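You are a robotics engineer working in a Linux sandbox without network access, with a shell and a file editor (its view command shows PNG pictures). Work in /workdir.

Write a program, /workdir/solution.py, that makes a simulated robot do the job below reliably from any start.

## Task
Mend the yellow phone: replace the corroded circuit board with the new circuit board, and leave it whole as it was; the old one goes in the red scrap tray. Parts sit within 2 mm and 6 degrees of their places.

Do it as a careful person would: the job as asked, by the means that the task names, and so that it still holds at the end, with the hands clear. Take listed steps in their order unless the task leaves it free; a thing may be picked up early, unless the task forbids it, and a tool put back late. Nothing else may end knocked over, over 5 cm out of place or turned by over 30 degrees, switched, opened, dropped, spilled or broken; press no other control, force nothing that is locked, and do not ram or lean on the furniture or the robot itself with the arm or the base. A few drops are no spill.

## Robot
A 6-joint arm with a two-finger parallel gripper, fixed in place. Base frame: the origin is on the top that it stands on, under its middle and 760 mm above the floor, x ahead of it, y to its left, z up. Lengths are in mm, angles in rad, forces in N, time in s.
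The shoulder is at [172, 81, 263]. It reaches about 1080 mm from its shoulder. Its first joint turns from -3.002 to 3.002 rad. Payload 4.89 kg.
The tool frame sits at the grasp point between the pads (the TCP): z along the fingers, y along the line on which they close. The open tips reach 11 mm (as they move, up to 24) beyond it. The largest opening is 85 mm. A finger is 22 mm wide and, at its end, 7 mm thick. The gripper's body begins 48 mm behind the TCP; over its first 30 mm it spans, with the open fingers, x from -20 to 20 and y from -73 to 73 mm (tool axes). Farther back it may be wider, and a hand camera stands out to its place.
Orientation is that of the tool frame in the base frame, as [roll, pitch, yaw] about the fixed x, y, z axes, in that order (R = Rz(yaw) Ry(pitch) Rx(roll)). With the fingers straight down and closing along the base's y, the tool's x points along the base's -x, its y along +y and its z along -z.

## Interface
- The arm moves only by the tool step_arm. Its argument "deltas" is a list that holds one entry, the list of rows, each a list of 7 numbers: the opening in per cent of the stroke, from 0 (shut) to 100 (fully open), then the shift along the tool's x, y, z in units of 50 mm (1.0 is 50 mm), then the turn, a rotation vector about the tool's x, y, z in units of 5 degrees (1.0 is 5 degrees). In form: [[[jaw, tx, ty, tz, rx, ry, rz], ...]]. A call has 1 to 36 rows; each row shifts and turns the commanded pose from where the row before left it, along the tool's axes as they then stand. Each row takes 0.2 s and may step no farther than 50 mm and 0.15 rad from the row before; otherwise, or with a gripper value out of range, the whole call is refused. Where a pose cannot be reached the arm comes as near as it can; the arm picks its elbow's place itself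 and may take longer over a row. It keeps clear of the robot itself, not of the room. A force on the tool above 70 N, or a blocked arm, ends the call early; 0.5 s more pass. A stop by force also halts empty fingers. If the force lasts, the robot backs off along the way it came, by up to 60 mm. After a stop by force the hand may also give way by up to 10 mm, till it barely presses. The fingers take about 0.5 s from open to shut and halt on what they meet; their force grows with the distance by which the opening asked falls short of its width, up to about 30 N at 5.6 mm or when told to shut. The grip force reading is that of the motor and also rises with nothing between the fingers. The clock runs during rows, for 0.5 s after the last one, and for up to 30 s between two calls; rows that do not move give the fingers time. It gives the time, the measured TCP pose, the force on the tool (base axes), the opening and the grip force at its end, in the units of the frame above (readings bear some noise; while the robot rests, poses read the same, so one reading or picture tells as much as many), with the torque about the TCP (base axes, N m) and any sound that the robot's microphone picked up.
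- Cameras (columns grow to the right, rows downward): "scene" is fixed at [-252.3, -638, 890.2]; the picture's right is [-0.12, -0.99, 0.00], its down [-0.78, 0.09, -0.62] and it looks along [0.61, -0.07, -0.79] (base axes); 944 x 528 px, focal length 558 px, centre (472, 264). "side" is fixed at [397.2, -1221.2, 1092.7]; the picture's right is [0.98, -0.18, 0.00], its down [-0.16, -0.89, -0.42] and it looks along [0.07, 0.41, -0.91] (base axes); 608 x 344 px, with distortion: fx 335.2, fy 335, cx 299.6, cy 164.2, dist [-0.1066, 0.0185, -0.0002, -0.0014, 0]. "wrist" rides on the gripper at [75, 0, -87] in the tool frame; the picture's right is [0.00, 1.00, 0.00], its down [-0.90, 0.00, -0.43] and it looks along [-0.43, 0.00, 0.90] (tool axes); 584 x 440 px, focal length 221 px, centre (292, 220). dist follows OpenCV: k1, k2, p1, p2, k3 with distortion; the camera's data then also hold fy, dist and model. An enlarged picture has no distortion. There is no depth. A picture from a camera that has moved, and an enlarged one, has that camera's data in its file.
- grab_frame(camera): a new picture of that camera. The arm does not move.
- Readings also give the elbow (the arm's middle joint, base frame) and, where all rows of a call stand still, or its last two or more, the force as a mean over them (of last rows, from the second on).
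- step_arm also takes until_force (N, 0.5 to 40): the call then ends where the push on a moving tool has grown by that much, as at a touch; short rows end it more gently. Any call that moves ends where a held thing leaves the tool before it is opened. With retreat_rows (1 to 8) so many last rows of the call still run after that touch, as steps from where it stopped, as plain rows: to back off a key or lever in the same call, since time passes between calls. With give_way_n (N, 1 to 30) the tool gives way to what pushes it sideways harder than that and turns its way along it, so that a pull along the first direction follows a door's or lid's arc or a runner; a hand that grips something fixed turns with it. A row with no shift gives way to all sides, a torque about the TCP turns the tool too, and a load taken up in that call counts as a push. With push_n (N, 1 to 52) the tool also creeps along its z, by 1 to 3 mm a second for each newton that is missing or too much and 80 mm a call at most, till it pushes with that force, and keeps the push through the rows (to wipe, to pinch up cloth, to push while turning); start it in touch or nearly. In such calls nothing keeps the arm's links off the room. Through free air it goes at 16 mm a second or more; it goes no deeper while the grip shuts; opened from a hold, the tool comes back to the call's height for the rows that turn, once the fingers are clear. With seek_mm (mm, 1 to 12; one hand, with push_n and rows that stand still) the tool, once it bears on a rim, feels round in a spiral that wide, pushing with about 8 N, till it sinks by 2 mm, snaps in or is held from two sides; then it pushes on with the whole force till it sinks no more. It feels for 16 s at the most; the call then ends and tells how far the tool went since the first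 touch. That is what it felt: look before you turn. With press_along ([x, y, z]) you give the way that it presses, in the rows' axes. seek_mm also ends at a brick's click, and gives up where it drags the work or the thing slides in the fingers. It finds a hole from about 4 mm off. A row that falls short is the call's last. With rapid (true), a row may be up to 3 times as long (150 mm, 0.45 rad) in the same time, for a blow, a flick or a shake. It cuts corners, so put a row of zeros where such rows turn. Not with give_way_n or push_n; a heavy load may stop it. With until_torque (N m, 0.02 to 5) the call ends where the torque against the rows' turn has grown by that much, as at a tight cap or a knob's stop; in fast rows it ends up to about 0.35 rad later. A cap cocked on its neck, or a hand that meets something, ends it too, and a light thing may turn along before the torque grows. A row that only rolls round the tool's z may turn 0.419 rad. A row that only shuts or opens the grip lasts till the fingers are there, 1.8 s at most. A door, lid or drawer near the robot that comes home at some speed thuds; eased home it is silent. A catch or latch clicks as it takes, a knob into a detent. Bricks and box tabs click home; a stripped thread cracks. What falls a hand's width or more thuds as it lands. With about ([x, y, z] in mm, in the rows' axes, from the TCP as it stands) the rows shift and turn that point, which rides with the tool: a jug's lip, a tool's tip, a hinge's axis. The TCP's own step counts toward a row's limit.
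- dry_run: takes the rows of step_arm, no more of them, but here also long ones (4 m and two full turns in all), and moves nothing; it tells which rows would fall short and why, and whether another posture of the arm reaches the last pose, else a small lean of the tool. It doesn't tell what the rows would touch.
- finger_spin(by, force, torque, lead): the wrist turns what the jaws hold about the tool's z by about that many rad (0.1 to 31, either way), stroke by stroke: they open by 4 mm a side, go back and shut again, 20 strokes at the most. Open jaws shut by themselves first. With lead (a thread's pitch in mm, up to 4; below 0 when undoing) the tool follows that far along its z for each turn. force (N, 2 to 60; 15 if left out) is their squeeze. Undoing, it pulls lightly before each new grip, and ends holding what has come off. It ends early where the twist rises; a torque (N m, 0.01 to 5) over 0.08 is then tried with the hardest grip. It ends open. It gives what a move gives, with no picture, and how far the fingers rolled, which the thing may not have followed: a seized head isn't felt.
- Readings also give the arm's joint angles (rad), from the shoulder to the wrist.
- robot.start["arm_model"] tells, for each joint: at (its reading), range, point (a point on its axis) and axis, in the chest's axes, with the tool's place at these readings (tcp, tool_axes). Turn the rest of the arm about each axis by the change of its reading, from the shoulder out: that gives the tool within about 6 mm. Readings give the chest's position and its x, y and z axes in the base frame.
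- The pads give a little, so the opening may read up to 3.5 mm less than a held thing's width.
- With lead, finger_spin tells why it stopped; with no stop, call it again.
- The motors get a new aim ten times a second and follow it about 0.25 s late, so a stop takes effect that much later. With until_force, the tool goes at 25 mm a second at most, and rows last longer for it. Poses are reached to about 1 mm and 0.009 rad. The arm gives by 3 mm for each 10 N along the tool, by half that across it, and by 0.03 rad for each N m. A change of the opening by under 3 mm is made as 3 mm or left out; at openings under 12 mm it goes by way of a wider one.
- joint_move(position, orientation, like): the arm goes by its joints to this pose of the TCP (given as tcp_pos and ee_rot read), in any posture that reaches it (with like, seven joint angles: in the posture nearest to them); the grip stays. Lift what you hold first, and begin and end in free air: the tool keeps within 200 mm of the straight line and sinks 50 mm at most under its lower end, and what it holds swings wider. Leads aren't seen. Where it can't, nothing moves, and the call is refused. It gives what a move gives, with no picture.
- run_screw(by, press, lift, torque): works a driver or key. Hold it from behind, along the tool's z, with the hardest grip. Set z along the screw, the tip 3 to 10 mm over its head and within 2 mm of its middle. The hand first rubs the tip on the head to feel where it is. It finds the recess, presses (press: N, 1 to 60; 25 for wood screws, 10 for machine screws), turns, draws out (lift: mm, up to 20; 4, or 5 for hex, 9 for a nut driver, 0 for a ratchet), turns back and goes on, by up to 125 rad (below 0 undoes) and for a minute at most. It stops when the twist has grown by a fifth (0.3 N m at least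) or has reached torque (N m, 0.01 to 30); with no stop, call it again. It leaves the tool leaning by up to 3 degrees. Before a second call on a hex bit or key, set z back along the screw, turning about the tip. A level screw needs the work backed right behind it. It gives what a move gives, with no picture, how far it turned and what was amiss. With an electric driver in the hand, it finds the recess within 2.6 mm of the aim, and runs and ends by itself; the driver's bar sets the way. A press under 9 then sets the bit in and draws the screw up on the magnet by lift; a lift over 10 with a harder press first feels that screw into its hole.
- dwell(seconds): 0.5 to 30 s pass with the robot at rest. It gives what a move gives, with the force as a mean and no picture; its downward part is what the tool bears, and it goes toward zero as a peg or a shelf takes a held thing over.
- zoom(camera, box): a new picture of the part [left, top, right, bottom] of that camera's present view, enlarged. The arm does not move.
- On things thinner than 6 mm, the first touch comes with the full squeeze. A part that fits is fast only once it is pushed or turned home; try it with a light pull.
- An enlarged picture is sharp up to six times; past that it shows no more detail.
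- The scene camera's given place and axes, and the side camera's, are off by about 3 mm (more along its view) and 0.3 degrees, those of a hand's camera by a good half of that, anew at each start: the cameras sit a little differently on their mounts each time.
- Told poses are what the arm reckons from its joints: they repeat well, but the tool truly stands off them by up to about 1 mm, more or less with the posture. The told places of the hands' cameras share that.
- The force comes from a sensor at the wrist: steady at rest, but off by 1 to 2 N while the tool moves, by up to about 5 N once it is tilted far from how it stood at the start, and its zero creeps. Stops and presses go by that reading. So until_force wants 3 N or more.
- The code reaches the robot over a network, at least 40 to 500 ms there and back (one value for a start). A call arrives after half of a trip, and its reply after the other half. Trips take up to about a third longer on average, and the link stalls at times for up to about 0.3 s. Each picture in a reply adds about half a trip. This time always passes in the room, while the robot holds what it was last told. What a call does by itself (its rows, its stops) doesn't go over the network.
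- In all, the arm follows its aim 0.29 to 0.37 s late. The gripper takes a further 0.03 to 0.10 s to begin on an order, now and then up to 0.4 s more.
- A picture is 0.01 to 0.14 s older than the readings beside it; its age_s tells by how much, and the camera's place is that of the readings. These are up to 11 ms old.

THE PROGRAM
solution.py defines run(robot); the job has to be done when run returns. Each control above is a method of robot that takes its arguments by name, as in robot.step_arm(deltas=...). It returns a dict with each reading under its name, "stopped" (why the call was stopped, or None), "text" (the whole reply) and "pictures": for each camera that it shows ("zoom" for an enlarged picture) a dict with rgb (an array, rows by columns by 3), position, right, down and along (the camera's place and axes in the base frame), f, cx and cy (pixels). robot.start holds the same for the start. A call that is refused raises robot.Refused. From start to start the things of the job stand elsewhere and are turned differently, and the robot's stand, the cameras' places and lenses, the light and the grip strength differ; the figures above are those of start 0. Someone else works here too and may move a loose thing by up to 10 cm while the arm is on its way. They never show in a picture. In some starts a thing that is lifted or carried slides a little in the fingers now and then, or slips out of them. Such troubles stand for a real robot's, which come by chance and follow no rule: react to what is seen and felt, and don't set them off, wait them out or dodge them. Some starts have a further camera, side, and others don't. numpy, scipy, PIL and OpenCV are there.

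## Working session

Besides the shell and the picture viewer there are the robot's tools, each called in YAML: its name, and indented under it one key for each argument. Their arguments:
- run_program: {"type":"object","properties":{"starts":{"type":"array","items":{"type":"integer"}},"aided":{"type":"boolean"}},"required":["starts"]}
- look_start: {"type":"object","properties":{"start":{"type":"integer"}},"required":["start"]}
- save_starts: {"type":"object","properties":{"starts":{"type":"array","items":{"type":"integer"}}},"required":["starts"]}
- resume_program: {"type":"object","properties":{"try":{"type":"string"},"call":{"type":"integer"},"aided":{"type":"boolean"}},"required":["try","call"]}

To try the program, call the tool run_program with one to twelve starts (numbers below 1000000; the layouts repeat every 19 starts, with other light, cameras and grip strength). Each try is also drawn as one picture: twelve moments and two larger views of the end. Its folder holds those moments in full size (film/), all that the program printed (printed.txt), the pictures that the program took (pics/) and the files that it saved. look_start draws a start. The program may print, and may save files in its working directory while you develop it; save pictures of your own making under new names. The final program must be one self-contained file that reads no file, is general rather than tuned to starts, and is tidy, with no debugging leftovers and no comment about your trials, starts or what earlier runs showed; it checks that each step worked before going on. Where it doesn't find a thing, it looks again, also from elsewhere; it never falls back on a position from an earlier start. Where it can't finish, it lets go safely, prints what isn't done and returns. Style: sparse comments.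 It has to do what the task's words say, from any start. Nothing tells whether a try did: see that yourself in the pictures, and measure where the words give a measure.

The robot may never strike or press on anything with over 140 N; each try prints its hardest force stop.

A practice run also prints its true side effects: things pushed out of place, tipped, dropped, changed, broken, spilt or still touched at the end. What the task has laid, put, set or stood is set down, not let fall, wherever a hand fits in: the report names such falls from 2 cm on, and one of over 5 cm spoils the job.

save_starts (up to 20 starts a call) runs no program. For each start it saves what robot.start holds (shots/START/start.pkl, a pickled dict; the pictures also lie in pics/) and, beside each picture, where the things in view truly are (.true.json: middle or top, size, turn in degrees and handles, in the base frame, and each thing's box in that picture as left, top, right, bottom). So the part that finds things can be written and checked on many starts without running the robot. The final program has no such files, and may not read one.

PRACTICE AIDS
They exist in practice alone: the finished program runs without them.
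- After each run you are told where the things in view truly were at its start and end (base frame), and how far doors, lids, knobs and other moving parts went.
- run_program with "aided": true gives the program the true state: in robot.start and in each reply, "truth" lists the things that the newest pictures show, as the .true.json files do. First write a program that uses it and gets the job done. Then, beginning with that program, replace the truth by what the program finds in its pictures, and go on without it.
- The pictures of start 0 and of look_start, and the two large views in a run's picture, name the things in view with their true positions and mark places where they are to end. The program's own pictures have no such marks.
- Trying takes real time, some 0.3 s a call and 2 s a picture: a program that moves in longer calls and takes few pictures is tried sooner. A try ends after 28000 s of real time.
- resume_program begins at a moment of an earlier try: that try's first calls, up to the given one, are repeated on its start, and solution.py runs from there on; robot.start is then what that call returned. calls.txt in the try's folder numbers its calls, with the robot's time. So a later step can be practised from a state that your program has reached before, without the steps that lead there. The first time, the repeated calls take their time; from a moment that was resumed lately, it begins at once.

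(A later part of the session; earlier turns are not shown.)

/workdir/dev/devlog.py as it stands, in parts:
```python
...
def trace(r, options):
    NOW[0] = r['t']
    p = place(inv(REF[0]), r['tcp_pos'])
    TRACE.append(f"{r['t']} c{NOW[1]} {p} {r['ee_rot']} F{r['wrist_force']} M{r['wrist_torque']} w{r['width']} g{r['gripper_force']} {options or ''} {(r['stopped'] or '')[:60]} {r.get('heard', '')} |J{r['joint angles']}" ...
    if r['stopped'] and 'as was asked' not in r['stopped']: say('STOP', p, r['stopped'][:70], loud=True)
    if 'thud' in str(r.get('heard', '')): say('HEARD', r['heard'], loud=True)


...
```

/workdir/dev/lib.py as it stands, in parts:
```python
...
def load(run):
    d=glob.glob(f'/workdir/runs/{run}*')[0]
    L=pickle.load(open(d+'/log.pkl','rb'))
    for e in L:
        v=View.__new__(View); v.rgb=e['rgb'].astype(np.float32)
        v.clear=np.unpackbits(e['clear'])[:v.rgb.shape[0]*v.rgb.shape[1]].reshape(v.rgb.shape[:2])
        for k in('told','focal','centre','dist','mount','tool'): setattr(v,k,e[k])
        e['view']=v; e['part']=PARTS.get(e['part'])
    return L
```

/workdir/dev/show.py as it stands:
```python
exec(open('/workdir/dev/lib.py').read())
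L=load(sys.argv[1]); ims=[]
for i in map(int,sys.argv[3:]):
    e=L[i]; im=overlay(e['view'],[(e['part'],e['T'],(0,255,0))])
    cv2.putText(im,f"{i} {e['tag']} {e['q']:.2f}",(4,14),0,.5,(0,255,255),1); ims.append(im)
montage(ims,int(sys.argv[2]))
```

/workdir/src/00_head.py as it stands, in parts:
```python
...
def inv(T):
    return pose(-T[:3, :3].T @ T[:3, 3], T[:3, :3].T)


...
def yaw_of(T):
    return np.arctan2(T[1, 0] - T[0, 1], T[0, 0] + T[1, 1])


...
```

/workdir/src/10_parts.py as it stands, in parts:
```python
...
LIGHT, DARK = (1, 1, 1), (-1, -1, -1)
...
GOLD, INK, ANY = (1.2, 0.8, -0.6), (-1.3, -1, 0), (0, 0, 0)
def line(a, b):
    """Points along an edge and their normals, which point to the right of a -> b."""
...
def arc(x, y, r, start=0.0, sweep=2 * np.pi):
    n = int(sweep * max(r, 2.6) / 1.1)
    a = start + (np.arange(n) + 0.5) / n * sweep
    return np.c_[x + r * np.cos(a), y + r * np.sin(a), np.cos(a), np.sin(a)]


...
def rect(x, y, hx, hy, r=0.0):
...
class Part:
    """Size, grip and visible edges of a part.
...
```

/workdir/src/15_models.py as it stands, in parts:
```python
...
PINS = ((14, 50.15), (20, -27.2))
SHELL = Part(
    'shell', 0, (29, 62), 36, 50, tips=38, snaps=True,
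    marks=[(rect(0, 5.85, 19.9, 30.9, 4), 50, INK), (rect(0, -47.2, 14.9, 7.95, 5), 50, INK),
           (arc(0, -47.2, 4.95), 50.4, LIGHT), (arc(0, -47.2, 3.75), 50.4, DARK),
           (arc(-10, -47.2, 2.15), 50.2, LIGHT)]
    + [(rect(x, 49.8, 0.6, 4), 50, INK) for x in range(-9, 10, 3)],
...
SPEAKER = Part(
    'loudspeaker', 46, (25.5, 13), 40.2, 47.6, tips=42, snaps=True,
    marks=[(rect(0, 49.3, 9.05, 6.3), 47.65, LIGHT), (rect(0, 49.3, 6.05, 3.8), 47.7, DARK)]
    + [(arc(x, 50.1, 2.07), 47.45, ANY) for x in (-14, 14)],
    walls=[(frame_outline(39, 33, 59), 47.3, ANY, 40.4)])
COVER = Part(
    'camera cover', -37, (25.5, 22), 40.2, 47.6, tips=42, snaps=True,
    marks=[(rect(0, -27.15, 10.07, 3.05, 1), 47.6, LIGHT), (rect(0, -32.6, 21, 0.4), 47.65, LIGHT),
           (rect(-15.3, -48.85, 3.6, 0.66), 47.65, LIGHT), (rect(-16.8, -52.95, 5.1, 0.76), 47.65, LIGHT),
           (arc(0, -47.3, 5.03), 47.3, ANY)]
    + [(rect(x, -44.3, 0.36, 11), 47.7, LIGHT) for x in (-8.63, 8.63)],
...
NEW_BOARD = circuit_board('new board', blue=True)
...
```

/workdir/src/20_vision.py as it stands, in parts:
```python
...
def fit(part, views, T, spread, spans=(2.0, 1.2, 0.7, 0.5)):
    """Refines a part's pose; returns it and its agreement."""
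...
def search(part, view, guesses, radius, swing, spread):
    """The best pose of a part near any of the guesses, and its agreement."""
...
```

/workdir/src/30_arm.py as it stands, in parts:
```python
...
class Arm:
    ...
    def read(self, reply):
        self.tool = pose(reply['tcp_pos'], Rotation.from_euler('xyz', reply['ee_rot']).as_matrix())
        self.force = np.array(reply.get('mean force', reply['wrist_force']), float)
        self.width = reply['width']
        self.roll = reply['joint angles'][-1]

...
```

run_program:
  starts: [10,11,12,13,14,15,16,17,18,0,1,2]

```text
start 10: the program ran to its end; ended at 352 s after 226 calls; force stops 0; side effects: none; picture: runs/022_start10/film.png
truly, at the start (base frame, mm): new circuit board middle [425.0, -20.0, 17.0], turned 180.0 degrees; phone shell middle [630.0, -20.0, 43.0], turned 180.0 degrees; red scrap tray top [830.0, -20.0, 12.0], turned 180.0 degrees; wallet flap middle [595.0, -389.0, 13.0], turned to 0.0 degrees (shut 178.0, open 0.0); star bit middle [659.0, -362.0, 16.0], turned 177.0 degrees; star bit middle [681.0, -363.0, 16.0], turned 177.0 degrees; cross bit middle [661.0, -406.0, 16.0], turned 177.0 degrees; flat bit middle [668.0, -406.0, 16.0], turned 177.0 degrees; flat bit middle [696.0, -364.0, 16.0], turned 177.0 degrees; bit wallet middle [698.0, -395.0, 18.0], turned 177.0 degrees; phone middle [617.0, -548.0, 24.0], turned 178.0 degrees; phone middle [618.0, -552.0, 16.0], turned 178.0 degrees; screw dish middle [325.0, -165.0, 7.0], turned 180.0 degrees; warming plate middle [240.0, -380.0, 35.0], turned -178.0 degrees; phone middle [716.0, -566.0, 25.0], turned -180.0 degrees; glue tube middle [808.0, -450.0, 22.0], turned -142.0 degrees
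truly, at the end (base frame, mm): new circuit board middle [631.0, -20.0, 40.0], turned -180.0 degrees; phone shell middle [630.0, -20.0, 43.0], turned -180.0 degrees; corroded circuit board middle [831.0, -21.0, 14.0], turned -180.0 degrees; red scrap tray top [831.0, -20.0, 12.0], turned -180.0 degrees; phone holder middle [630.0, -20.0, 26.0], turned -180.0 degrees; blue repair mat middle [630.0, -10.0, 8.0], turned -180.0 degrees; scrap tray middle [831.0, -20.0, 19.0], turned -180.0 degrees; screw dish middle [325.0, -165.0, 7.0], turned 180.0 degrees; wallet flap middle [595.0, -389.0, 13.0], turned to 0.0 degrees (shut 178.0, open 0.0); bit wallet middle [698.0, -395.0, 18.0], turned 177.0 degrees; opening strip middle [869.0, -329.0, 12.0], turned -175.0 degrees
truly, parts that move: wallet flap turns from 178 (shut) to 0 (open) degrees: 0 at the start, 0 to 0 on the way, 0 at the end; tweezer leg turns from 0 (shut) to 3 (open) degrees: -0 at the start, -0 to -0 on the way, -0 at the end; temperature dial turns from 0 (shut) to 120 (open) degrees: 0 at the start, 0 to 0 on the way, 0 at the end; warming plate switch turns from -12 (shut) to 12 (open) degrees: -12 at the start, -12 to -12 on the way, -12 at the end
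311 [40] hunt shell [-126.8   62.    22.8] r[ 0.2  0.  -1.1] 1.00 
done

start 11: the program ran to its end; ended at 302 s after 227 calls; force stops 0; side effects: none; picture: runs/022_start11/film.png
truly, at the start (base frame, mm): new circuit board middle [425.0, -20.0, 17.0], turned 180.0 degrees; phone shell middle [630.0, -20.0, 43.0], turned 180.0 degrees; red scrap tray top [830.0, -20.0, 12.0], turned 180.0 degrees; phone holder middle [630.0, -20.0, 26.0], turned 180.0 degrees; blue repair mat middle [630.0, -10.0, 8.0], turned 180.0 degrees
truly, at the end (base frame, mm): new circuit board middle [631.0, -20.0, 40.0], turned 180.0 degrees; phone shell middle [630.0, -20.0, 43.0], turned 180.0 degrees; corroded circuit board middle [830.0, -20.0, 14.0], turned 180.0 degrees; red scrap tray top [830.0, -20.0, 12.0], turned 180.0 degrees; phone holder middle [630.0, -20.0, 26.0], turned 180.0 degrees; blue repair mat middle [630.0, -10.0, 8.0], turned -180.0 degrees; scrap tray middle [830.0, -20.0, 19.0], turned 180.0 degrees; screw dish middle [325.0, -165.0, 7.0], turned 180.0 degrees; wallet flap middle [595.0, -389.0, 13.0], turned to 0.0 degrees (shut 178.0, open 0.0); bit wallet middle [698.0, -395.0, 18.0], turned 177.0 degrees; opening strip middle [869.0, -329.0, 12.0], turned -175.0 degrees
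truly, parts that move: wallet flap turns from 178 (shut) to 0 (open) degrees: 0 at the start, 0 to 0 on the way, 0 at the end; tweezer leg turns from 0 (shut) to 3 (open) degrees: -0 at the start, -0 to -0 on the way, -0 at the end; temperature dial turns from 0 (shut) to 120 (open) degrees: 0 at the start, 0 to 0 on the way, 0 at the end
300 STOP [-0.38 -1.2  80.25] stopped in row 1: the held thing left the tool; the commanded pose is 
done

start 12: the program ran to its end; ended at 384 s after 227 calls; force stops 0; side effects: none; picture: runs/022_start12/film.png
truly, at the start (base frame, mm): new circuit board middle [425.0, -20.0, 17.0], turned 180.0 degrees; phone shell middle [630.0, -20.0, 43.0], turned 180.0 degrees; red scrap tray top [830.0, -20.0, 12.0], turned 180.0 degrees
truly, at the end (base frame, mm): new circuit board middle [630.0, -20.0, 40.0], turned 180.0 degrees; phone shell middle [630.0, -20.0, 43.0], turned 180.0 degrees; corroded circuit board middle [829.0, -20.0, 14.0], turned 180.0 degrees; red scrap tray top [829.0, -20.0, 12.0], turned 180.0 degrees; phone holder middle [630.0, -20.0, 26.0], turned 180.0 degrees; blue repair mat middle [630.0, -10.0, 8.0], turned 180.0 degrees; scrap tray middle [829.0, -20.0, 19.0], turned 180.0 degrees; screw dish middle [325.0, -165.0, 7.0], turned 180.0 degrees; star bit middle [658.0, -362.0, 16.0], turned 177.0 degrees; cross bit middle [666.0, -364.0, 16.0], turned 177.0 degrees; star bit middle [681.0, -363.0, 16.0], turned 177.0 degrees; wallet flap middle [595.0, -389.0, 13.0], turned to 0.0 degrees (shut 178.0, open 0.0); bit wallet middle [698.0, -395.0, 18.0], turned 177.0 degrees; star bit middle [653.0, -407.0, 16.0], turned 177.0 degrees; opening strip middle [869.0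, -330.0, 12.0], turned -175.0 degrees; cross bit middle [682.0, -407.0, 16.0], turned 177.0 degrees
truly, parts that move: wallet flap turns from 178 (shut) to 0 (open) degrees: 0 at the start, 0 to 0 on the way, 0 at the end; tweezer leg turns from 0 (shut) to 3 (open) degrees: -0 at the start, -0 to -0 on the way, -0 at the end
380 STOP [ 0.07 -0.95 80.16] stopped in row 1: the held thing left the tool; the commanded pose is 
done

start 13: the program ran to its end; ended at 146 s after 106 calls; force stops 0; side effects: none; picture: runs/022_start13/film.png
truly, at the start (base frame, mm): new circuit board middle [425.0, -20.0, 17.0], turned 180.0 degrees; phone shell middle [630.0, -20.0, 43.0], turned 180.0 degrees; red scrap tray top [830.0, -20.0, 12.0], turned 180.0 degrees; phone holder middle [630.0, -20.0, 26.0], turned 180.0 degrees; screw dish middle [325.0, -165.0, 7.0], turned 180.0 degrees; blue repair mat middle [630.0, -10.0, 8.0], turned 180.0 degrees; wallet flap middle [595.0, -389.0, 13.0], turned to 0.0 degrees (shut 178.0, open 0.0); temperature dial middle [222.0, -263.0, 30.0], turned to 0.0 degrees (shut 0.0, open 120.0); bit wallet middle [698.0, -395.0, 18.0], turned 177.0 degrees; warming plate middle [240.0, -380.0, 35.0], turned -178.0 degrees
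truly, at the end (base frame, mm): new circuit board middle [425.0, -20.0, 17.0], turned 180.0 degrees; camera block middle [729.0, -83.0, 14.0], turned -180.0 degrees; battery pack middle [728.0, 4.0, 11.0], turned 180.0 degrees; camera cover middle [548.0, 77.0, 12.0], turned 180.0 degrees; loudspeaker middle [728.0, 69.0, 12.0], turned -180.0 degrees; phone shell middle [528.0, -19.0, 15.0], turned 180.0 degrees; corroded circuit board middle [728.0, -35.0, 15.0], turned 180.0 degrees; red scrap tray top [830.0, -20.0, 12.0], turned 180.0 degrees; phone holder middle [630.0, -20.0, 26.0], turned -180.0 degrees; scrap tray middle [830.0, -20.0, 19.0], turned 180.0 degrees; blue repair mat middle [630.0, -10.0, 8.0], turned -180.0 degrees; opening strip middle [869.0, -329.0, 12.0], turned -175.0 degrees; bit wallet middle [698.0, -395.0, 18.0], turned 177.0 degrees; tweezer leg middle [918.0, -339.0, 16.0], turned to -0.0 degrees (shut 0.0, open 3.0); wallet flap middle [595.0, -389.0, 13.0], turned to 0.0 degrees (shut 178.0, open 0.0); pointed spudger middle [897.0, -380.0, 15.0], turned -171.0 degrees
truly, parts that move: wallet flap turns from 178 (shut) to 0 (open) degrees: 0 at the start, 0 to 0 on the way, 0 at the end; temperature dial turns from 0 (shut) to 120 (open) degrees: 0 at the start, 0 to 0 on the way, 0 at the end; tweezer leg turns from 0 (shut) to 3 (open) degrees: -0 at the start, -0 to -0 on the way, -0 at the end
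105 [18] hunt camera block [ 98.4 -63.6  12.6] r[ 5.5 -0.8  0.1] 0.96 
Not done: Trouble('the camera block could not be gripped')

start 14: the program ran to its end; ended at 302 s after 223 calls; force stops 0; side effects: none; picture: runs/022_start14/film.png
truly, at the start (base frame, mm): new circuit board middle [244.0, 216.0, 17.0], turned -135.0 degrees; phone shell middle [389.0, 361.0, 43.0], turned -135.0 degrees; red scrap tray top [530.0, 502.0, 12.0], turned -135.0 degrees; phone holder middle [389.0, 361.0, 26.0], turned -135.0 degrees; blue repair mat middle [382.0, 368.0, 8.0], turned -135.0 degrees; scrap tray middle [530.0, 502.0, 19.0], turned -135.0 degrees
truly, at the end (base frame, mm): new circuit board middle [389.0, 360.0, 40.0], turned -135.0 degrees; phone shell middle [389.0, 361.0, 43.0], turned -135.0 degrees; corroded circuit board middle [530.0, 502.0, 14.0], turned -135.0 degrees; red scrap tray top [530.0, 502.0, 12.0], turned -135.0 degrees; phone holder middle [389.0, 361.0, 26.0], turned -135.0 degrees; blue repair mat middle [382.0, 368.0, 8.0], turned -135.0 degrees; scrap tray middle [530.0, 502.0, 19.0], turned -135.0 degrees; screw dish middle [276.0, 42.0, 7.0], turned -135.0 degrees; wallet flap middle [625.0, 75.0, 13.0], turned to 0.0 degrees (shut 178.0, open 0.0); bit wallet middle [702.0, 144.0, 18.0], turned -138.0 degrees; opening strip middle [777.0, 311.0, 12.0], turned -130.0 degrees
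truly, parts that move: wallet flap turns from 178 (shut) to 0 (open) degrees: 0 at the start, 0 to 0 on the way, 0 at the end; tweezer leg turns from 0 (shut) to 3 (open) degrees: -0 at the start, -0 to -0 on the way, -0 at the end; temperature dial turns from 0 (shut) to 120 (open) degrees: 0 at the start, 0 to 0 on the way, 0 at the end; warming plate switch turns from -12 (shut) to 12 (open) degrees: -12 at the start, -12 to -12 on the way, -12 at the end
done

start 15: the program ran to its end; ended at 294 s after 231 calls; force stops 0; side effects: none; picture: runs/022_start15/film.png
truly, at the start (base frame, mm): new circuit board middle [425.0, -20.0, 17.0], turned 180.0 degrees; phone shell middle [630.0, -20.0, 43.0], turned 180.0 degrees; red scrap tray top [830.0, -20.0, 12.0], turned 180.0 degrees; phone holder middle [630.0, -20.0, 26.0], turned 180.0 degrees; blue repair mat middle [630.0, -10.0, 8.0], turned 180.0 degrees; screw dish middle [325.0, -165.0, 7.0], turned 180.0 degrees
truly, at the end (base frame, mm): new circuit board middle [630.0, -20.0, 40.0], turned -180.0 degrees; phone shell middle [630.0, -20.0, 43.0], turned -180.0 degrees; corroded circuit board middle [831.0, -21.0, 14.0], turned 180.0 degrees; red scrap tray top [831.0, -20.0, 12.0], turned -180.0 degrees; phone holder middle [630.0, -20.0, 26.0], turned -180.0 degrees; blue repair mat middle [630.0, -10.0, 8.0], turned 180.0 degrees; scrap tray middle [831.0, -20.0, 19.0], turned -180.0 degrees; screw dish middle [325.0, -165.0, 7.0], turned 180.0 degrees; star bit middle [659.0, -362.0, 16.0], turned 177.0 degrees; cross bit middle [666.0, -364.0, 16.0], turned 177.0 degrees; flat bit middle [673.0, -363.0, 16.0], turned 177.0 degrees; star bit middle [681.0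, -363.0, 16.0], turned 177.0 degrees; cross bit middle [688.0, -365.0, 16.0], turned 177.0 degrees; flat bit middle [696.0, -364.0, 16.0], turned 177.0 degrees; star bit middle [734.0, -368.0, 16.0], turned 177.0 degrees; cross bit middle [741.0, -368.0, 16.0], turned 177.0 degrees
truly, parts that move: wallet flap turns from 178 (shut) to 0 (open) degrees: 0 at the start, 0 to 0 on the way, 0 at the end; tweezer leg turns from 0 (shut) to 3 (open) degrees: -0 at the start, -0 to -0 on the way, -0 at the end
208 [33] hunt loudspeaker [-140.6  101.9   15.4] r[0.6 0.1 3.1] 0.96 
done

start 16: the program ran to its end; ended at 360 s after 241 calls; force stops 0; side effects: none; picture: runs/022_start16/film.png
truly, at the start (base frame, mm): new circuit board middle [425.0, -20.0, 17.0], turned 180.0 degrees; phone shell middle [630.0, -20.0, 43.0], turned 180.0 degrees; red scrap tray top [830.0, -20.0, 12.0], turned 180.0 degrees; phone holder middle [630.0, -20.0, 26.0], turned 180.0 degrees; blue repair mat middle [630.0, -10.0, 8.0], turned 180.0 degrees; scrap tray middle [830.0, -20.0, 19.0], turned 180.0 degrees
truly, at the end (base frame, mm): new circuit board middle [630.0, -20.0, 40.0], turned 180.0 degrees; phone shell middle [630.0, -20.0, 43.0], turned -180.0 degrees; corroded circuit board middle [831.0, -21.0, 14.0], turned 180.0 degrees; red scrap tray top [830.0, -20.0, 12.0], turned 180.0 degrees; phone holder middle [630.0, -20.0, 26.0], turned -180.0 degrees; blue repair mat middle [630.0, -10.0, 8.0], turned 180.0 degrees; scrap tray middle [830.0, -20.0, 19.0], turned 180.0 degrees; screw dish middle [325.0, -165.0, 7.0], turned 180.0 degrees; wallet flap middle [595.0, -389.0, 13.0], turned to 0.0 degrees (shut 178.0, open 0.0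); bit wallet middle [698.0, -395.0, 18.0], turned 177.0 degrees; opening strip middle [869.0, -330.0, 12.0], turned -175.0 degrees
truly, parts that move: wallet flap turns from 178 (shut) to 0 (open) degrees: 0 at the start, 0 to 0 on the way, 0 at the end; tweezer leg turns from 0 (shut) to 3 (open) degrees: -0 at the start, -0 to -0 on the way, -0 at the end; temperature dial turns from 0 (shut) to 120 (open) degrees: 0 at the start, 0 to 0 on the way, 0 at the end
281 STOP [91.05  8.99 72.83] stopped in row 1: the held thing left the tool; the commanded pose is 
281 SLIP battery
284 [37] hunt battery [100.4   6.8  12.2] r[-0.3  1.3  0.1] 0.88 
296 STOP [98.85  6.4  74.43] stopped in row 1: the held thing left the tool; the commanded pose is 
298 SLIP battery
299 [39] hunt battery [100.5   6.3  12.2] r[-0.2 -0.6 -1. ] 0.89 
357 STOP [ 0.16  0.01 80.73] stopped in row 1: the held thing left the tool; the commanded pose is 
done

start 17: the program ran to its end; ended at 134 s after 95 calls; force stops 0; side effects: none; picture: runs/022_start17/film.png
truly, at the start (base frame, mm): new circuit board middle [322.0, -350.0, 17.0], turned 135.0 degrees; phone shell middle [467.0, -495.0, 43.0], turned 135.0 degrees; red scrap tray top [608.0, -636.0, 12.0], turned 135.0 degrees; screw dish middle [148.0, -382.0, 7.0], turned 135.0 degrees; temperature dial middle [6.0, -378.0, 30.0], turned to 0.0 degrees (shut 0.0, open 120.0); warming plate middle [-64.0, -474.0, 35.0], turned 137.0 degrees; warming plate switch middle [-26.0, -359.0, 31.0], turned to -12.0 degrees (shut -12.0, open 12.0); wallet flap middle [181.0, -731.0, 13.0], turned to 0.0 degrees (shut 178.0, open 0.0); star bit middle [245.0, -757.0, 16.0], turned 132.0 degrees; cross bit middle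 [249.0, -764.0, 16.0], turned 132.0 degrees; phone holder middle [467.0, -495.0, 26.0], turned 135.0 degrees; star bit middle [210.0, -785.0, 16.0], turned 132.0 degrees; star bit middle [260.0, -773.0, 16.0], turned 132.0 degrees; battery clip middle [-151.0, -304.0, 53.0], turned to -0.0 degrees (shut 0.0, open 100.0); cross bit middle [215.0, -790.0, 16.0], turned 132.0 degrees; cross bit middle [264.0, -780.0, 16.0], turned 132.0 degrees
truly, at the end (base frame, mm): new circuit board middle [322.0, -350.0, 17.0], turned 135.0 degrees; camera block middle [362.0, -505.0, 14.0], turned -102.0 degrees; battery pack middle [542.0, -559.0, 11.0], turned 135.0 degrees; camera cover middle [487.0, -604.0, 12.0], turned 135.0 degrees; loudspeaker middle [589.0, -513.0, 12.0], turned 135.0 degrees; phone shell middle [397.0, -424.0, 15.0], turned 135.0 degrees; corroded circuit board middle [467.0, -495.0, 40.0], turned 135.0 degrees; red scrap tray top [608.0, -636.0, 12.0], turned 135.0 degrees; phone holder middle [466.0, -495.0, 26.0], turned 135.0 degrees; blue repair mat middle [474.0, -488.0, 8.0], turned 135.0 degrees; scrap tray middle [608.0, -636.0, 19.0], turned 135.0 degrees; star bit middle [245.0, -757.0, 16.0], turned 132.0 degrees; screw dish middle [148.0, -382.0, 7.0], turned 135.0 degrees; cross bit middle [249.0, -764.0, 16.0], turned 132.0 degrees; flat bit middle [255.0, -768.0, 16.0], turned 132.0 degrees; star bit middle [260.0, -773.0, 16.0], turned 132.0 degrees
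truly, parts that move: temperature dial turns from 0 (shut) to 120 (open) degrees: 0 at the start, 0 to 0 on the way, 0 at the end; warming plate switch turns from -12 (shut) to 12 (open) degrees: -12 at the start, -12 to -12 on the way, -12 at the end; wallet flap turns from 178 (shut) to 0 (open) degrees: 0 at the start, 0 to 0 on the way, 0 at the end; battery clip turns from 0 (shut) to 100 (open) degrees: -0 at the start, -0 to -0 on the way, -0 at the end; tweezer leg turns from 0 (shut) to 3 (open) degrees: -0 at the start, -0 to -0 on the way, -0 at the end
92 STOP [ 92.59 -62.38  58.64] stopped in row 4: the held thing left the tool; the commanded pose is 
92 SLIP camera cover
95 [16] hunt camera cover [ 87.1 -62.2  16.2] r[ 1.7  1.8 -6.8] 0.98 
125 STOP [-66.31 -81.97  43.74] stopped in row 8: the held thing left the tool; the commanded pose is 
125 SLIP camera block
128 [21] hunt camera block [20.1 23.  21.8] r[-1.7 -6.8  5.7] 0.53 
132 [22] hunt camera block [-102.1  -48.3   35.6] r[-10.8  -0.8  -1.1] 0.50 
Not done: Trouble('the camera block was not found')

start 18: the program ran to its end; ended at 341 s after 222 calls; force stops 0; side effects: none; picture: runs/022_start18/film.png
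truly, at the start (base frame, mm): new circuit board middle [425.0, -20.0, 17.0], turned 180.0 degrees; phone shell middle [630.0, -20.0, 43.0], turned 180.0 degrees; red scrap tray top [830.0, -20.0, 12.0], turned 180.0 degrees; wallet flap middle [595.0, -389.0, 13.0], turned to 0.0 degrees (shut 178.0, open 0.0); screw dish middle [325.0, -165.0, 7.0], turned 180.0 degrees; phone holder middle [630.0, -20.0, 26.0], turned 180.0 degrees; bit wallet middle [698.0, -395.0, 18.0], turned 177.0 degrees; blue repair mat middle [630.0, -10.0, 8.0], turned 180.0 degrees; warming plate middle [240.0, -380.0, 35.0], turned -178.0 degrees
truly, at the end (base frame, mm): new circuit board middle [630.0, -20.0, 40.0], turned 180.0 degrees; phone shell middle [630.0, -20.0, 43.0], turned 180.0 degrees; corroded circuit board middle [830.0, -20.0, 14.0], turned 180.0 degrees; red scrap tray top [830.0, -20.0, 12.0], turned -180.0 degrees; phone holder middle [630.0, -20.0, 26.0], turned 180.0 degrees; blue repair mat middle [630.0, -10.0, 8.0], turned 180.0 degrees; scrap tray middle [830.0, -20.0, 19.0], turned -180.0 degrees; screw dish middle [325.0, -165.0, 7.0], turned 180.0 degrees; wallet flap middle [595.0, -389.0, 13.0], turned to 0.0 degrees (shut 178.0, open 0.0); bit wallet middle [698.0, -395.0, 18.0], turned 177.0 degrees; opening strip middle [869.0, -330.0, 12.0], turned -175.0 degrees
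truly, parts that move: wallet flap turns from 178 (shut) to 0 (open) degrees: 0 at the start, 0 to 0 on the way, 0 at the end; tweezer leg turns from 0 (shut) to 3 (open) degrees: -0 at the start, -0 to -0 on the way, -0 at the end
done

start 0: the program ran to its end; ended at 296 s after 227 calls; force stops 0; side effects: none; picture: runs/022_start0/film.png
truly, at the start (base frame, mm): new circuit board middle [322.0, -350.0, 17.0], turned 135.0 degrees; phone shell middle [467.0, -495.0, 43.0], turned 135.0 degrees; red scrap tray top [608.0, -636.0, 12.0], turned 135.0 degrees; phone holder middle [467.0, -495.0, 26.0], turned 135.0 degrees; blue repair mat middle [474.0, -488.0, 8.0], turned 135.0 degrees
truly, at the end (base frame, mm): new circuit board middle [467.0, -495.0, 40.0], turned 135.0 degrees; phone shell middle [467.0, -495.0, 43.0], turned 135.0 degrees; corroded circuit board middle [608.0, -637.0, 14.0], turned 135.0 degrees; red scrap tray top [608.0, -637.0, 12.0], turned 135.0 degrees; phone holder middle [467.0, -495.0, 26.0], turned 135.0 degrees; blue repair mat middle [474.0, -488.0, 8.0], turned 135.0 degrees; scrap tray middle [608.0, -637.0, 19.0], turned 135.0 degrees; screw dish middle [148.0, -382.0, 7.0], turned 135.0 degrees; wallet flap middle [181.0, -731.0, 13.0], turned to 0.0 degrees (shut 178.0, open 0.0); bit wallet middle [250.0, -808.0, 18.0], turned 132.0 degrees; opening strip middle [417.0, -883.0, 12.0], turned 140.0 degrees
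truly, parts that move: wallet flap turns from 178 (shut) to 0 (open) degrees: 0 at the start, 0 to 0 on the way, 0 at the end; tweezer leg turns from 0 (shut) to 3 (open) degrees: -0 at the start, -0 to -0 on the way, -0 at the end; temperature dial turns from 0 (shut) to 120 (open) degrees: 0 at the start, 0 to 0 on the way, 0 at the end
done

start 1: the program ran to its end; ended at 365 s after 222 calls; force stops 0; side effects: none; picture: runs/022_start1/film.png
truly, at the start (base frame, mm): new circuit board middle [425.0, -20.0, 17.0], turned 180.0 degrees; phone shell middle [630.0, -20.0, 43.0], turned 180.0 degrees; red scrap tray top [830.0, -20.0, 12.0], turned 180.0 degrees
truly, at the end (base frame, mm): new circuit board middle [630.0, -21.0, 40.0], turned 180.0 degrees; phone shell middle [630.0, -20.0, 43.0], turned -180.0 degrees; corroded circuit board middle [829.0, -20.0, 14.0], turned 180.0 degrees; red scrap tray top [829.0, -20.0, 12.0], turned 180.0 degrees; phone holder middle [630.0, -20.0, 26.0], turned -180.0 degrees; blue repair mat middle [630.0, -10.0, 8.0], turned 180.0 degrees; scrap tray middle [829.0, -20.0, 19.0], turned 180.0 degrees; screw dish middle [325.0, -165.0, 7.0], turned 180.0 degrees; wallet flap middle [595.0, -389.0, 13.0], turned to 0.0 degrees (shut 178.0, open 0.0); bit wallet middle [698.0, -395.0, 18.0], turned 177.0 degrees; opening strip middle [869.0, -330.0, 12.0], turned -175.0 degrees
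truly, parts that move: wallet flap turns from 178 (shut) to 0 (open) degrees: 0 at the start, 0 to 0 on the way, 0 at the end; tweezer leg turns from 0 (shut) to 3 (open) degrees: -0 at the start, -0 to -0 on the way, -0 at the end; temperature dial turns from 0 (shut) to 120 (open) degrees: 0 at the start, 0 to 0 on the way, 0 at the end
done

start 2: the program ran to its end; ended at 319 s after 247 calls; force stops 0; side effects: none; picture: runs/022_start2/film.png
truly, at the start (base frame, mm): new circuit board middle [357.0, -385.0, 17.0], turned 135.0 degrees; phone shell middle [502.0, -530.0, 43.0], turned 135.0 degrees; red scrap tray top [643.0, -672.0, 12.0], turned 135.0 degrees; temperature dial middle [42.0, -414.0, 30.0], turned to 0.0 degrees (shut 0.0, open 120.0); warming plate switch middle [9.0, -394.0, 31.0], turned to -12.0 degrees (shut -12.0, open 12.0); warming plate middle [-28.0, -509.0, 35.0], turned 137.0 degrees; screw dish middle [184.0, -417.0, 7.0], turned 135.0 degrees; battery clip middle [-116.0, -339.0, 53.0], turned to -0.0 degrees (shut 0.0, open 100.0); battery charger middle [-92.0, -318.0, 27.0], turned 132.0 degrees; charger switch middle [-57.0, -246.0, 23.0], turned to -12.0 degrees (shut -12.0, open 12.0)
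truly, at the end (base frame, mm): new circuit board middle [502.0, -530.0, 40.0], turned 135.0 degrees; phone shell middle [502.0, -530.0, 43.0], turned 135.0 degrees; corroded circuit board middle [644.0, -672.0, 14.0], turned 135.0 degrees; red scrap tray top [644.0, -673.0, 12.0], turned 135.0 degrees; phone holder middle [502.0, -530.0, 26.0], turned 135.0 degrees; blue repair mat middle [509.0, -523.0, 8.0], turned 135.0 degrees; scrap tray middle [644.0, -673.0, 19.0], turned 135.0 degrees; screw dish middle [184.0, -417.0, 7.0], turned 135.0 degrees; wallet flap middle [217.0, -767.0, 13.0], turned to 0.0 degrees (shut 178.0, open 0.0); bit wallet middle [285.0, -844.0, 18.0], turned 132.0 degrees; opening strip middle [452.0, -918.0, 12.0], turned 140.0 degrees
truly, parts that move: temperature dial turns from 0 (shut) to 120 (open) degrees: 0 at the start, 0 to 0 on the way, 0 at the end; warming plate switch turns from -12 (shut) to 12 (open) degrees: -12 at the start, -12 to -12 on the way, -12 at the end; battery clip turns from 0 (shut) to 100 (open) degrees: -0 at the start, -0 to -0 on the way, -0 at the end; charger switch turns from -12 (shut) to 12 (open) degrees: -12 at the start, -12 to -12 on the way, -12 at the end; wallet flap turns from 178 (shut) to 0 (open) degrees: 0 at the start, 0 to 0 on the way, 0 at the end; tweezer leg turns from 0 (shut) to 3 (open) degrees: -0 at the start, -0 to -0 on the way, -0 at the end
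140 STOP [-203.93    0.19   35.06] stopped in row 3: the held thing left the tool; the commanded pose is 
316 STOP [ 0.07 -0.08 79.86] stopped in row 1: the held thing left the tool; the commanded pose is 
done
```

```bash
cd /workdir; grep -B5 -A3 "c7[0-9] STOP\|c8[0-9] STOP\|c9[0-9] STOP" runs/022_start17/trace.txt | cut -c1-140; echo; grep -B4 -A2 "140 c[0-9]* STOP" runs/022_start2/trace.txt | cut -c1-140;  grep -A22 "140 c[0-9]* STOP" runs/022_start2/trace.txt | grep "^##"| cut -c1-140; echo; grep -B3 "2[89][0-9] c[0-9]* STOP" runs/022_start16/trace.txt | cut -c1-140; python dev/show.py 022_start17 3 20 21 22
```

```text
## 120 c84 spot camera block -66.00 -82.00 14.00
121.3 c85 [ -0.65 -47.96  77.14] [3.138, -0.004, 0.755] F[-0.1, -0.4, -0.6] M[0.06, -0.01, -0.01] w11.9 g35.2    |J[-1.168, 0.654, 0.0, 1.71
122.7 c86 [-66.17 -82.11  76.74] [3.138, -0.002, 0.777] F[0.1, -0.4, -0.1] M[0.06, 0.02, 0.0] w11.9 g34.9    |J[-1.265, 0.56, 0.0, 1.901, 2.
## 123 c87 [20] in hand camera block [ 0.   0.4 -0. ] r[ 0.1 -0.  -0. ] 1.00 
125.0 c88 [-66.31 -81.97  43.74] [3.14, -0.003, 0.777] F[-0.3, 0.0, 1.8] M[0.12, -0.01, 0.0] w4.0 g0.0 {'until_force': 5} stopped in row 8: 
## 125 c88 STOP [-66.31 -81.97  43.74] stopped in row 8: the held thing left the tool; the commanded pose is 
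## 125 c88 SLIP camera block
126.0 c89 [-66.24 -82.04  75.74] [3.138, -0.002, 0.777] F[0.1, -0.1, -0.4] M[0.02, 0.04, -0.02] w4.0 g0.0    |J[-1.265, 0.562, 0.0, 1.901, 2
127.5 c90 [ -66.03 -102.26  170.24] [3.136, -0.002, 0.777] F[-0.1, -0.2, -0.6] M[0.04, 0.0, -0.01] w85.3 g0.1    |J[-1.295, 0.408, 0.0, 1.82

135.8 c99 [-204.92    0.19   70.26] [3.14, 0.001, 0.789] F[-0.2, -0.5, 0.6] M[0.08, -0.01, 0.01] w60.1 g0.1    |J[-1.194, 0.415, 0.0, 2.203,
## 136 c100 [22] locate new board [-204.7    0.6   16.5] r[ 0.  -0.2 -0. ] 0.96 
138.6 c101 [-204.78    0.62   34.86] [-3.141, 0.001, 0.789] F[-0.8, 0.1, 1.1] M[0.0, -0.08, 0.0] w60.1 g0.0 {'until_force': 6}   |J[-1.192, 
140.1 c102 [-203.93    0.19   35.06] [3.141, 0.0, 0.791] F[-0.2, 0.3, 3.0] M[-0.1, -0.07, 0.0] w45.6 g0.8  stopped in row 3: the held thing 
## 140 c102 STOP [-203.93    0.19   35.06] stopped in row 3: the held thing left the tool; the commanded pose is 
141.8 c103 [-203.86    0.26   35.06] [3.14, 0.0, 0.791] F[-0.6, 0.3, 0.6] M[-0.03, -0.05, 0.0] w60.5 g0.0    |J[-1.194, 0.508, 0.0, 2.208, 2
142.7 c104 [-204.08    0.33   69.86] [3.14, 0.0, 0.791] F[-0.1, -0.7, -0.4] M[0.1, 0.0, -0.01] w60.5 g0.1    |J[-1.194, 0.417, 0.0, 2.201, 2
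## 140 c102 STOP [-203.93    0.19   35.06] stopped in row 3: the held thing left the tool; the commanded pose is 
## 144 c106 [23] locate new board [-197.6    0.5   16.4] r[ 0.  -0.2  0.9] 0.97 
## 153 c112 [24] in hand new board [ 0.6 -0.2  0.4] r[-0.2 -0.2 -0.1] 0.94 
## 157 c114 touch new board [-0.05 -0.65  0.01] [-1.   0.2  1.7] 
## 158 c115 bear new board [-0.16 -0.65  0.01] [-1.   0.5  4.2] 
## 162 c120 [25] placed new board [-0.3 -0.1  0. ] r[ 0.2 -0.1 -0.2] 0.94 

279.5 c184 [99.45  8.3  38.03] [-3.14, 0.0, 1.572] F[-0.2, -0.6, -0.1] M[0.09, -0.04, 0.0] w44.9 g34.1    |J[-0.22, 0.761, 0.0, 1.644, 2.403
280.6 c185 [99.85  8.4  73.93] [-3.14, 0.0, 1.572] F[-0.5, -0.4, 0.0] M[0.03, -0.07, 0.01] w45.2 g0.0    |J[-0.22, 0.702, 0.0, 1.635, 2.335,
281.4 c186 [91.05  8.99 72.83] [-3.14, -0.002, 1.572] F[-0.6, -0.5, 0.1] M[0.06, -0.06, 0.02] w36.7 g0.0  stopped in row 1: the held thing l
## 281 c186 STOP [91.05  8.99 72.83] stopped in row 1: the held thing left the tool; the commanded pose is 
--
292.4 c193 [98.85  6.   30.33] [3.14, 0.007, 1.564] F[0.0, -0.5, 3.5] M[0.07, 0.06, 0.01] w44.9 g34.1    |J[-0.22, 0.773, 0.0, 1.649, 2.426,
294.6 c194 [98.55  6.4  37.63] [-3.141, 0.007, 1.564] F[-0.4, 0.3, 0.6] M[-0.07, -0.07, 0.01] w44.9 g34.4    |J[-0.22, 0.761, 0.0, 1.649, 2.
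295.9 c195 [98.85  6.4  74.43] [3.14, 0.0, 1.564] F[-0.1, 0.2, 0.3] M[-0.05, -0.01, 0.01] w36.4 g0.1  stopped in row 1: the held thing left 
## 296 c195 STOP [98.85  6.4  74.43] stopped in row 1: the held thing left the tool; the commanded pose is 
```

View /tmp/m.png

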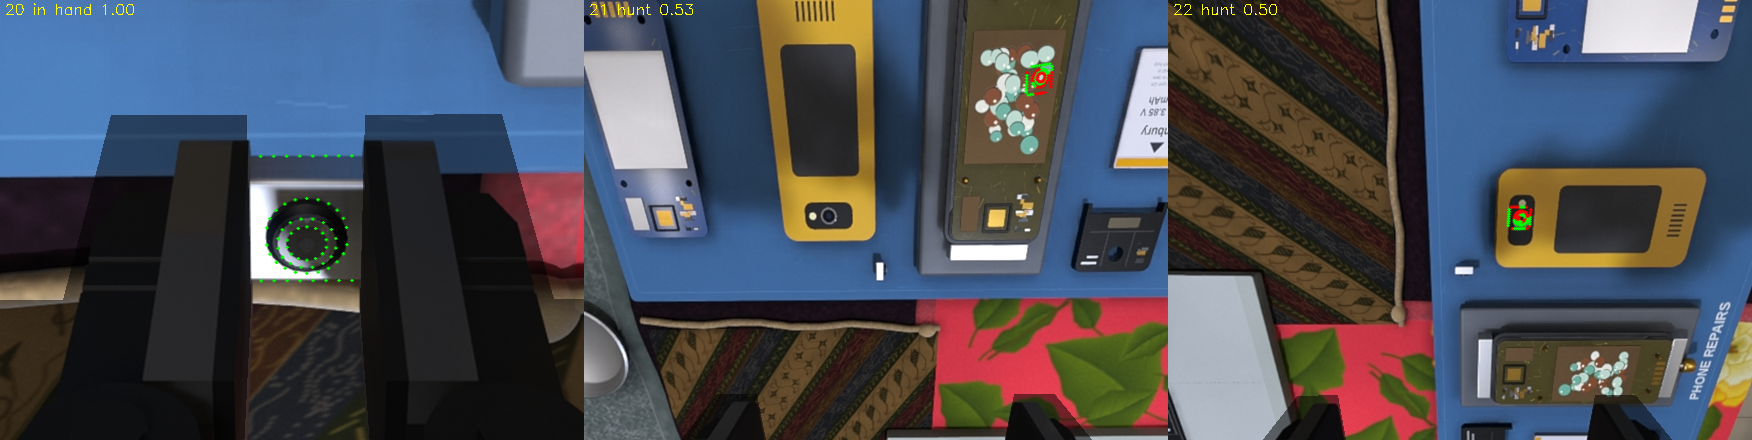

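```bash
cd /workdir; cat > /tmp/t.py <<'EOF'
exec(open('/workdir/dev/lib.py').read())
import os
runs=[os.path.basename(d) for d in sorted(glob.glob('/workdir/runs/015*')+glob.glob('/workdir/runs/022*'))]
C2=Part('chassis', 0, (29, 62), 30, 38.5,
    marks=[(np.vstack([line((16.85,-55),(16.85,55)),line((-16.85,55),(-16.85,-55))]), 38.5, ANY)]
    + [(rect(0, y, 23.1, 4.5), 36.4, LIGHT) for y in (-66, 66)]
    + [(arc(s * x, y, 0.6), 44.9, GOLD) for x, y in PINS for s in (-1, 1)])
C3=Part('chassis', 0, (29, 62), 30, 38.5,marks=[(rect(0, 0, 16.85, 55.85), 38.5, ANY)])
rows=[]
for r in runs:
    L=pickle.load(open(f'/workdir/runs/{r}/log.pkl','rb'))
    if not any(e['tag']=='chassis' for e in L): continue
    L=load(r+'/')
    P=L[-1]['phone']
    V=[e['view'] for e in L if e['tag']=='chassis']
    f=lambda T:np.r_[(inv(P)@T)[:2,3],np.degrees(yaw_of(inv(P)@T))]
    tight=(3,3,.05,.001,.001,.1)
    out=[f(fit(C,[v],P,tight)[0]) for C,v in ((C2,V[0]),(C2,V[1]),(C3,V[0]),(C3,V[1]))]
    last={e['part']:e['T'] for e in L if e['tag']=='placed'}
    ref=np.mean([f(last[p]) for p in (NEW_BOARD,COVER,SPEAKER,SHELL) if p in last],0)
    rows.append(np.r_[ref,np.concatenate(out)]); print(r[4:],np.round(ref,1),*[np.round(o,1) for o in out])
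R=np.array(rows)
for k in range(4): d=R[:,3+3*k:6+3*k]-R[:,:3]; print(k,d.mean(0),d.std(0))
print('ref',R[:,:3].mean(0),R[:,:3].std(0))
EOF
sed -i "s#d=glob.glob(f'/workdir/runs/{run}\*')\[0\]#d=glob.glob(f'/workdir/runs/{run}'+('' if run.endswith('/') else '*'))[0]#" dev/lib.py; python /tmp/t.py
```

```text
start5 [-0.2 -0.1  0.2] [-0.8  1.   0. ] [-0.4  0.4 -0. ] [-0.8 -0.1  0. ] [-0.4 -0.1 -0. ]
start6 [-0.1 -0.1 -0.2] [-0.1  0.9  0. ] [0.  0.5 0. ] [-0.1  0.1 -0. ] [ 0. -0. -0.]
start7 [ 0.1 -0.1  0.1] [-0.7  1.  -0.1] [-0.9  0.4 -0.1] [-0.7 -0.  -0.1] [-0.9 -0.1 -0.1]
start9 [0.3 0.2 0.1] [-0.5  0.8  0. ] [-0.4  0.4  0. ] [-0.5 -0.2  0. ] [-0.4 -0.1  0. ]
start0 [0.  0.3 0. ] [-0.3  0.8  0.1] [-0.2  0.5  0.1] [-0.3 -0.2  0.1] [-0.2  0.   0.1]
start1 [ 0.  -0.1  0.1] [-0.1  0.9  0.1] [-0.1  0.4  0.1] [-0.1 -0.2  0.1] [-0.1 -0.2  0.1]
start10 [0.2 0.1 0.1] [-0.3  1.1  0.1] [-0.3  0.4  0.1] [-0.3  0.1  0.1] [-0.3 -0.1  0.1]
start11 [0.2 0.1 0.1] [-0.5  0.7 -0. ] [-0.4  0.2 -0. ] [-0.5 -0.3 -0. ] [-0.4 -0.2 -0.1]
start12 [-0.  -0.2  0. ] [-0.4  0.8  0. ] [-0.1  0.4  0. ] [-0.4 -0.3 -0. ] [-0.1 -0.1  0. ]
start14 [ 0.1 -0.   0.1] [-0.   0.9  0. ] [-0.2  0.7  0. ] [-0.   0.2 -0. ] [-0.2  0.2 -0. ]
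start15 [ 0.1 -0.2 -0. ] [-0.2  0.9  0.1] [-0.3  0.4  0. ] [-0.2 -0.1  0. ] [-0.3 -0.1  0.1]
start16 [-0.4  0.1 -0.1] [-0.6  0.9  0.1] [-0.4  0.7  0.1] [-0.6 -0.1  0.1] [-0.4  0.2  0.1]
start18 [-0.2  0.  -0. ] [-0.8  0.9 -0. ] [-0.4  0.6  0. ] [-0.8 -0.2 -0. ] [-0.3  0.   0. ]
start2 [0.4 0.2 0.2] [-0.2  1.3 -0.1] [-0.3  0.6 -0.1] [-0.2  0.2 -0.1] [-0.2  0.1 -0.1]
0 [-0.43  0.91 -0.03] [0.25 0.19 0.12]
1 [-0.34  0.46 -0.03] [0.3  0.18 0.13]
2 [-0.43 -0.1  -0.04] [0.25 0.21 0.11]
3 [-0.33 -0.06 -0.03] [0.3  0.16 0.12]
ref [0.04 0.02 0.05] [0.2  0.15 0.09]
```

```bash
cd /workdir; python - <<'EOF'
import glob,re,numpy as np
for f in sorted(glob.glob('runs/022*/trace.txt')):
    prev=None
    for l in open(f):
        if 'in hand' in l:
            m=re.findall(r'\[([-\d. ]+)\]',l); p=np.array(m[1].split(),float); r=np.array(m[2].split(),float); q=float(l.split()[-1])
            if abs(p).max()>1.2 or abs(r).max()>1 or q<.85: print(f[9:16],l.strip())
        if ' bear ' in l:
            p=np.array(re.findall(r'\[([-\d. ]+)\]',l)[0].split(),float)
            if p[2]>2.3 or (p[2]>1 and ('board' in l or 'batt' in l or 'block' in l)): print(f[9:16],l.strip())
        m=re.search(r' w([\d.]+) g([\d.]+)',l)
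        if m:
            w,g=map(float,m.groups())
            if prev and prev[1]>15 and g<12 and abs(w-prev[0])<2: print(f[9:16],'WEAK',l[:110])
            prev=(w,g)
EOF
```

```text
start0/ WEAK 145.9 c104 [-204.65   -0.32   73.48] [3.14, 0.0, 0.784] F[-0.1, 0.3, -0.7] M[-0.04, -0.01, 0.0] w50.8 g9.2    
start0/ ## 224 c166 bear loudspeaker [ 0.51 -0.25  2.51] [-0.3  0.8 -0.3]
start0/ ## 252 c190 bear battery [ 0.23 -0.91  4.16] [-1.   1.2 -0.6]
start11 ## 230 c166 bear loudspeaker [0.43 0.19 3.46] [-1.5  0.1  2. ]
start12 ## 320 c187 [37] in hand battery [-0.1  0.4 -2.6] r[ 0.4  0.1 -0.2] 1.00
start12 ## 327 c190 bear battery [ 0.05 -0.69  1.01] [-0.6 -0.2  2.2]
start15 ## 252 c194 bear battery [ 0.33 -0.24  4.4 ] [ 0.1  0.1 -0.2]
start16 WEAK 280.6 c185 [99.85  8.4  73.93] [-3.14, 0.0, 1.572] F[-0.5, -0.4, 0.0] M[0.03, -0.07, 0.01] w45.2 g0.0    |J[-0
start17 ## 106 c75 [18] in hand camera cover [-1.  -0.1 -0.6] r[-1.3 -0.6 -0.8] 0.99
```

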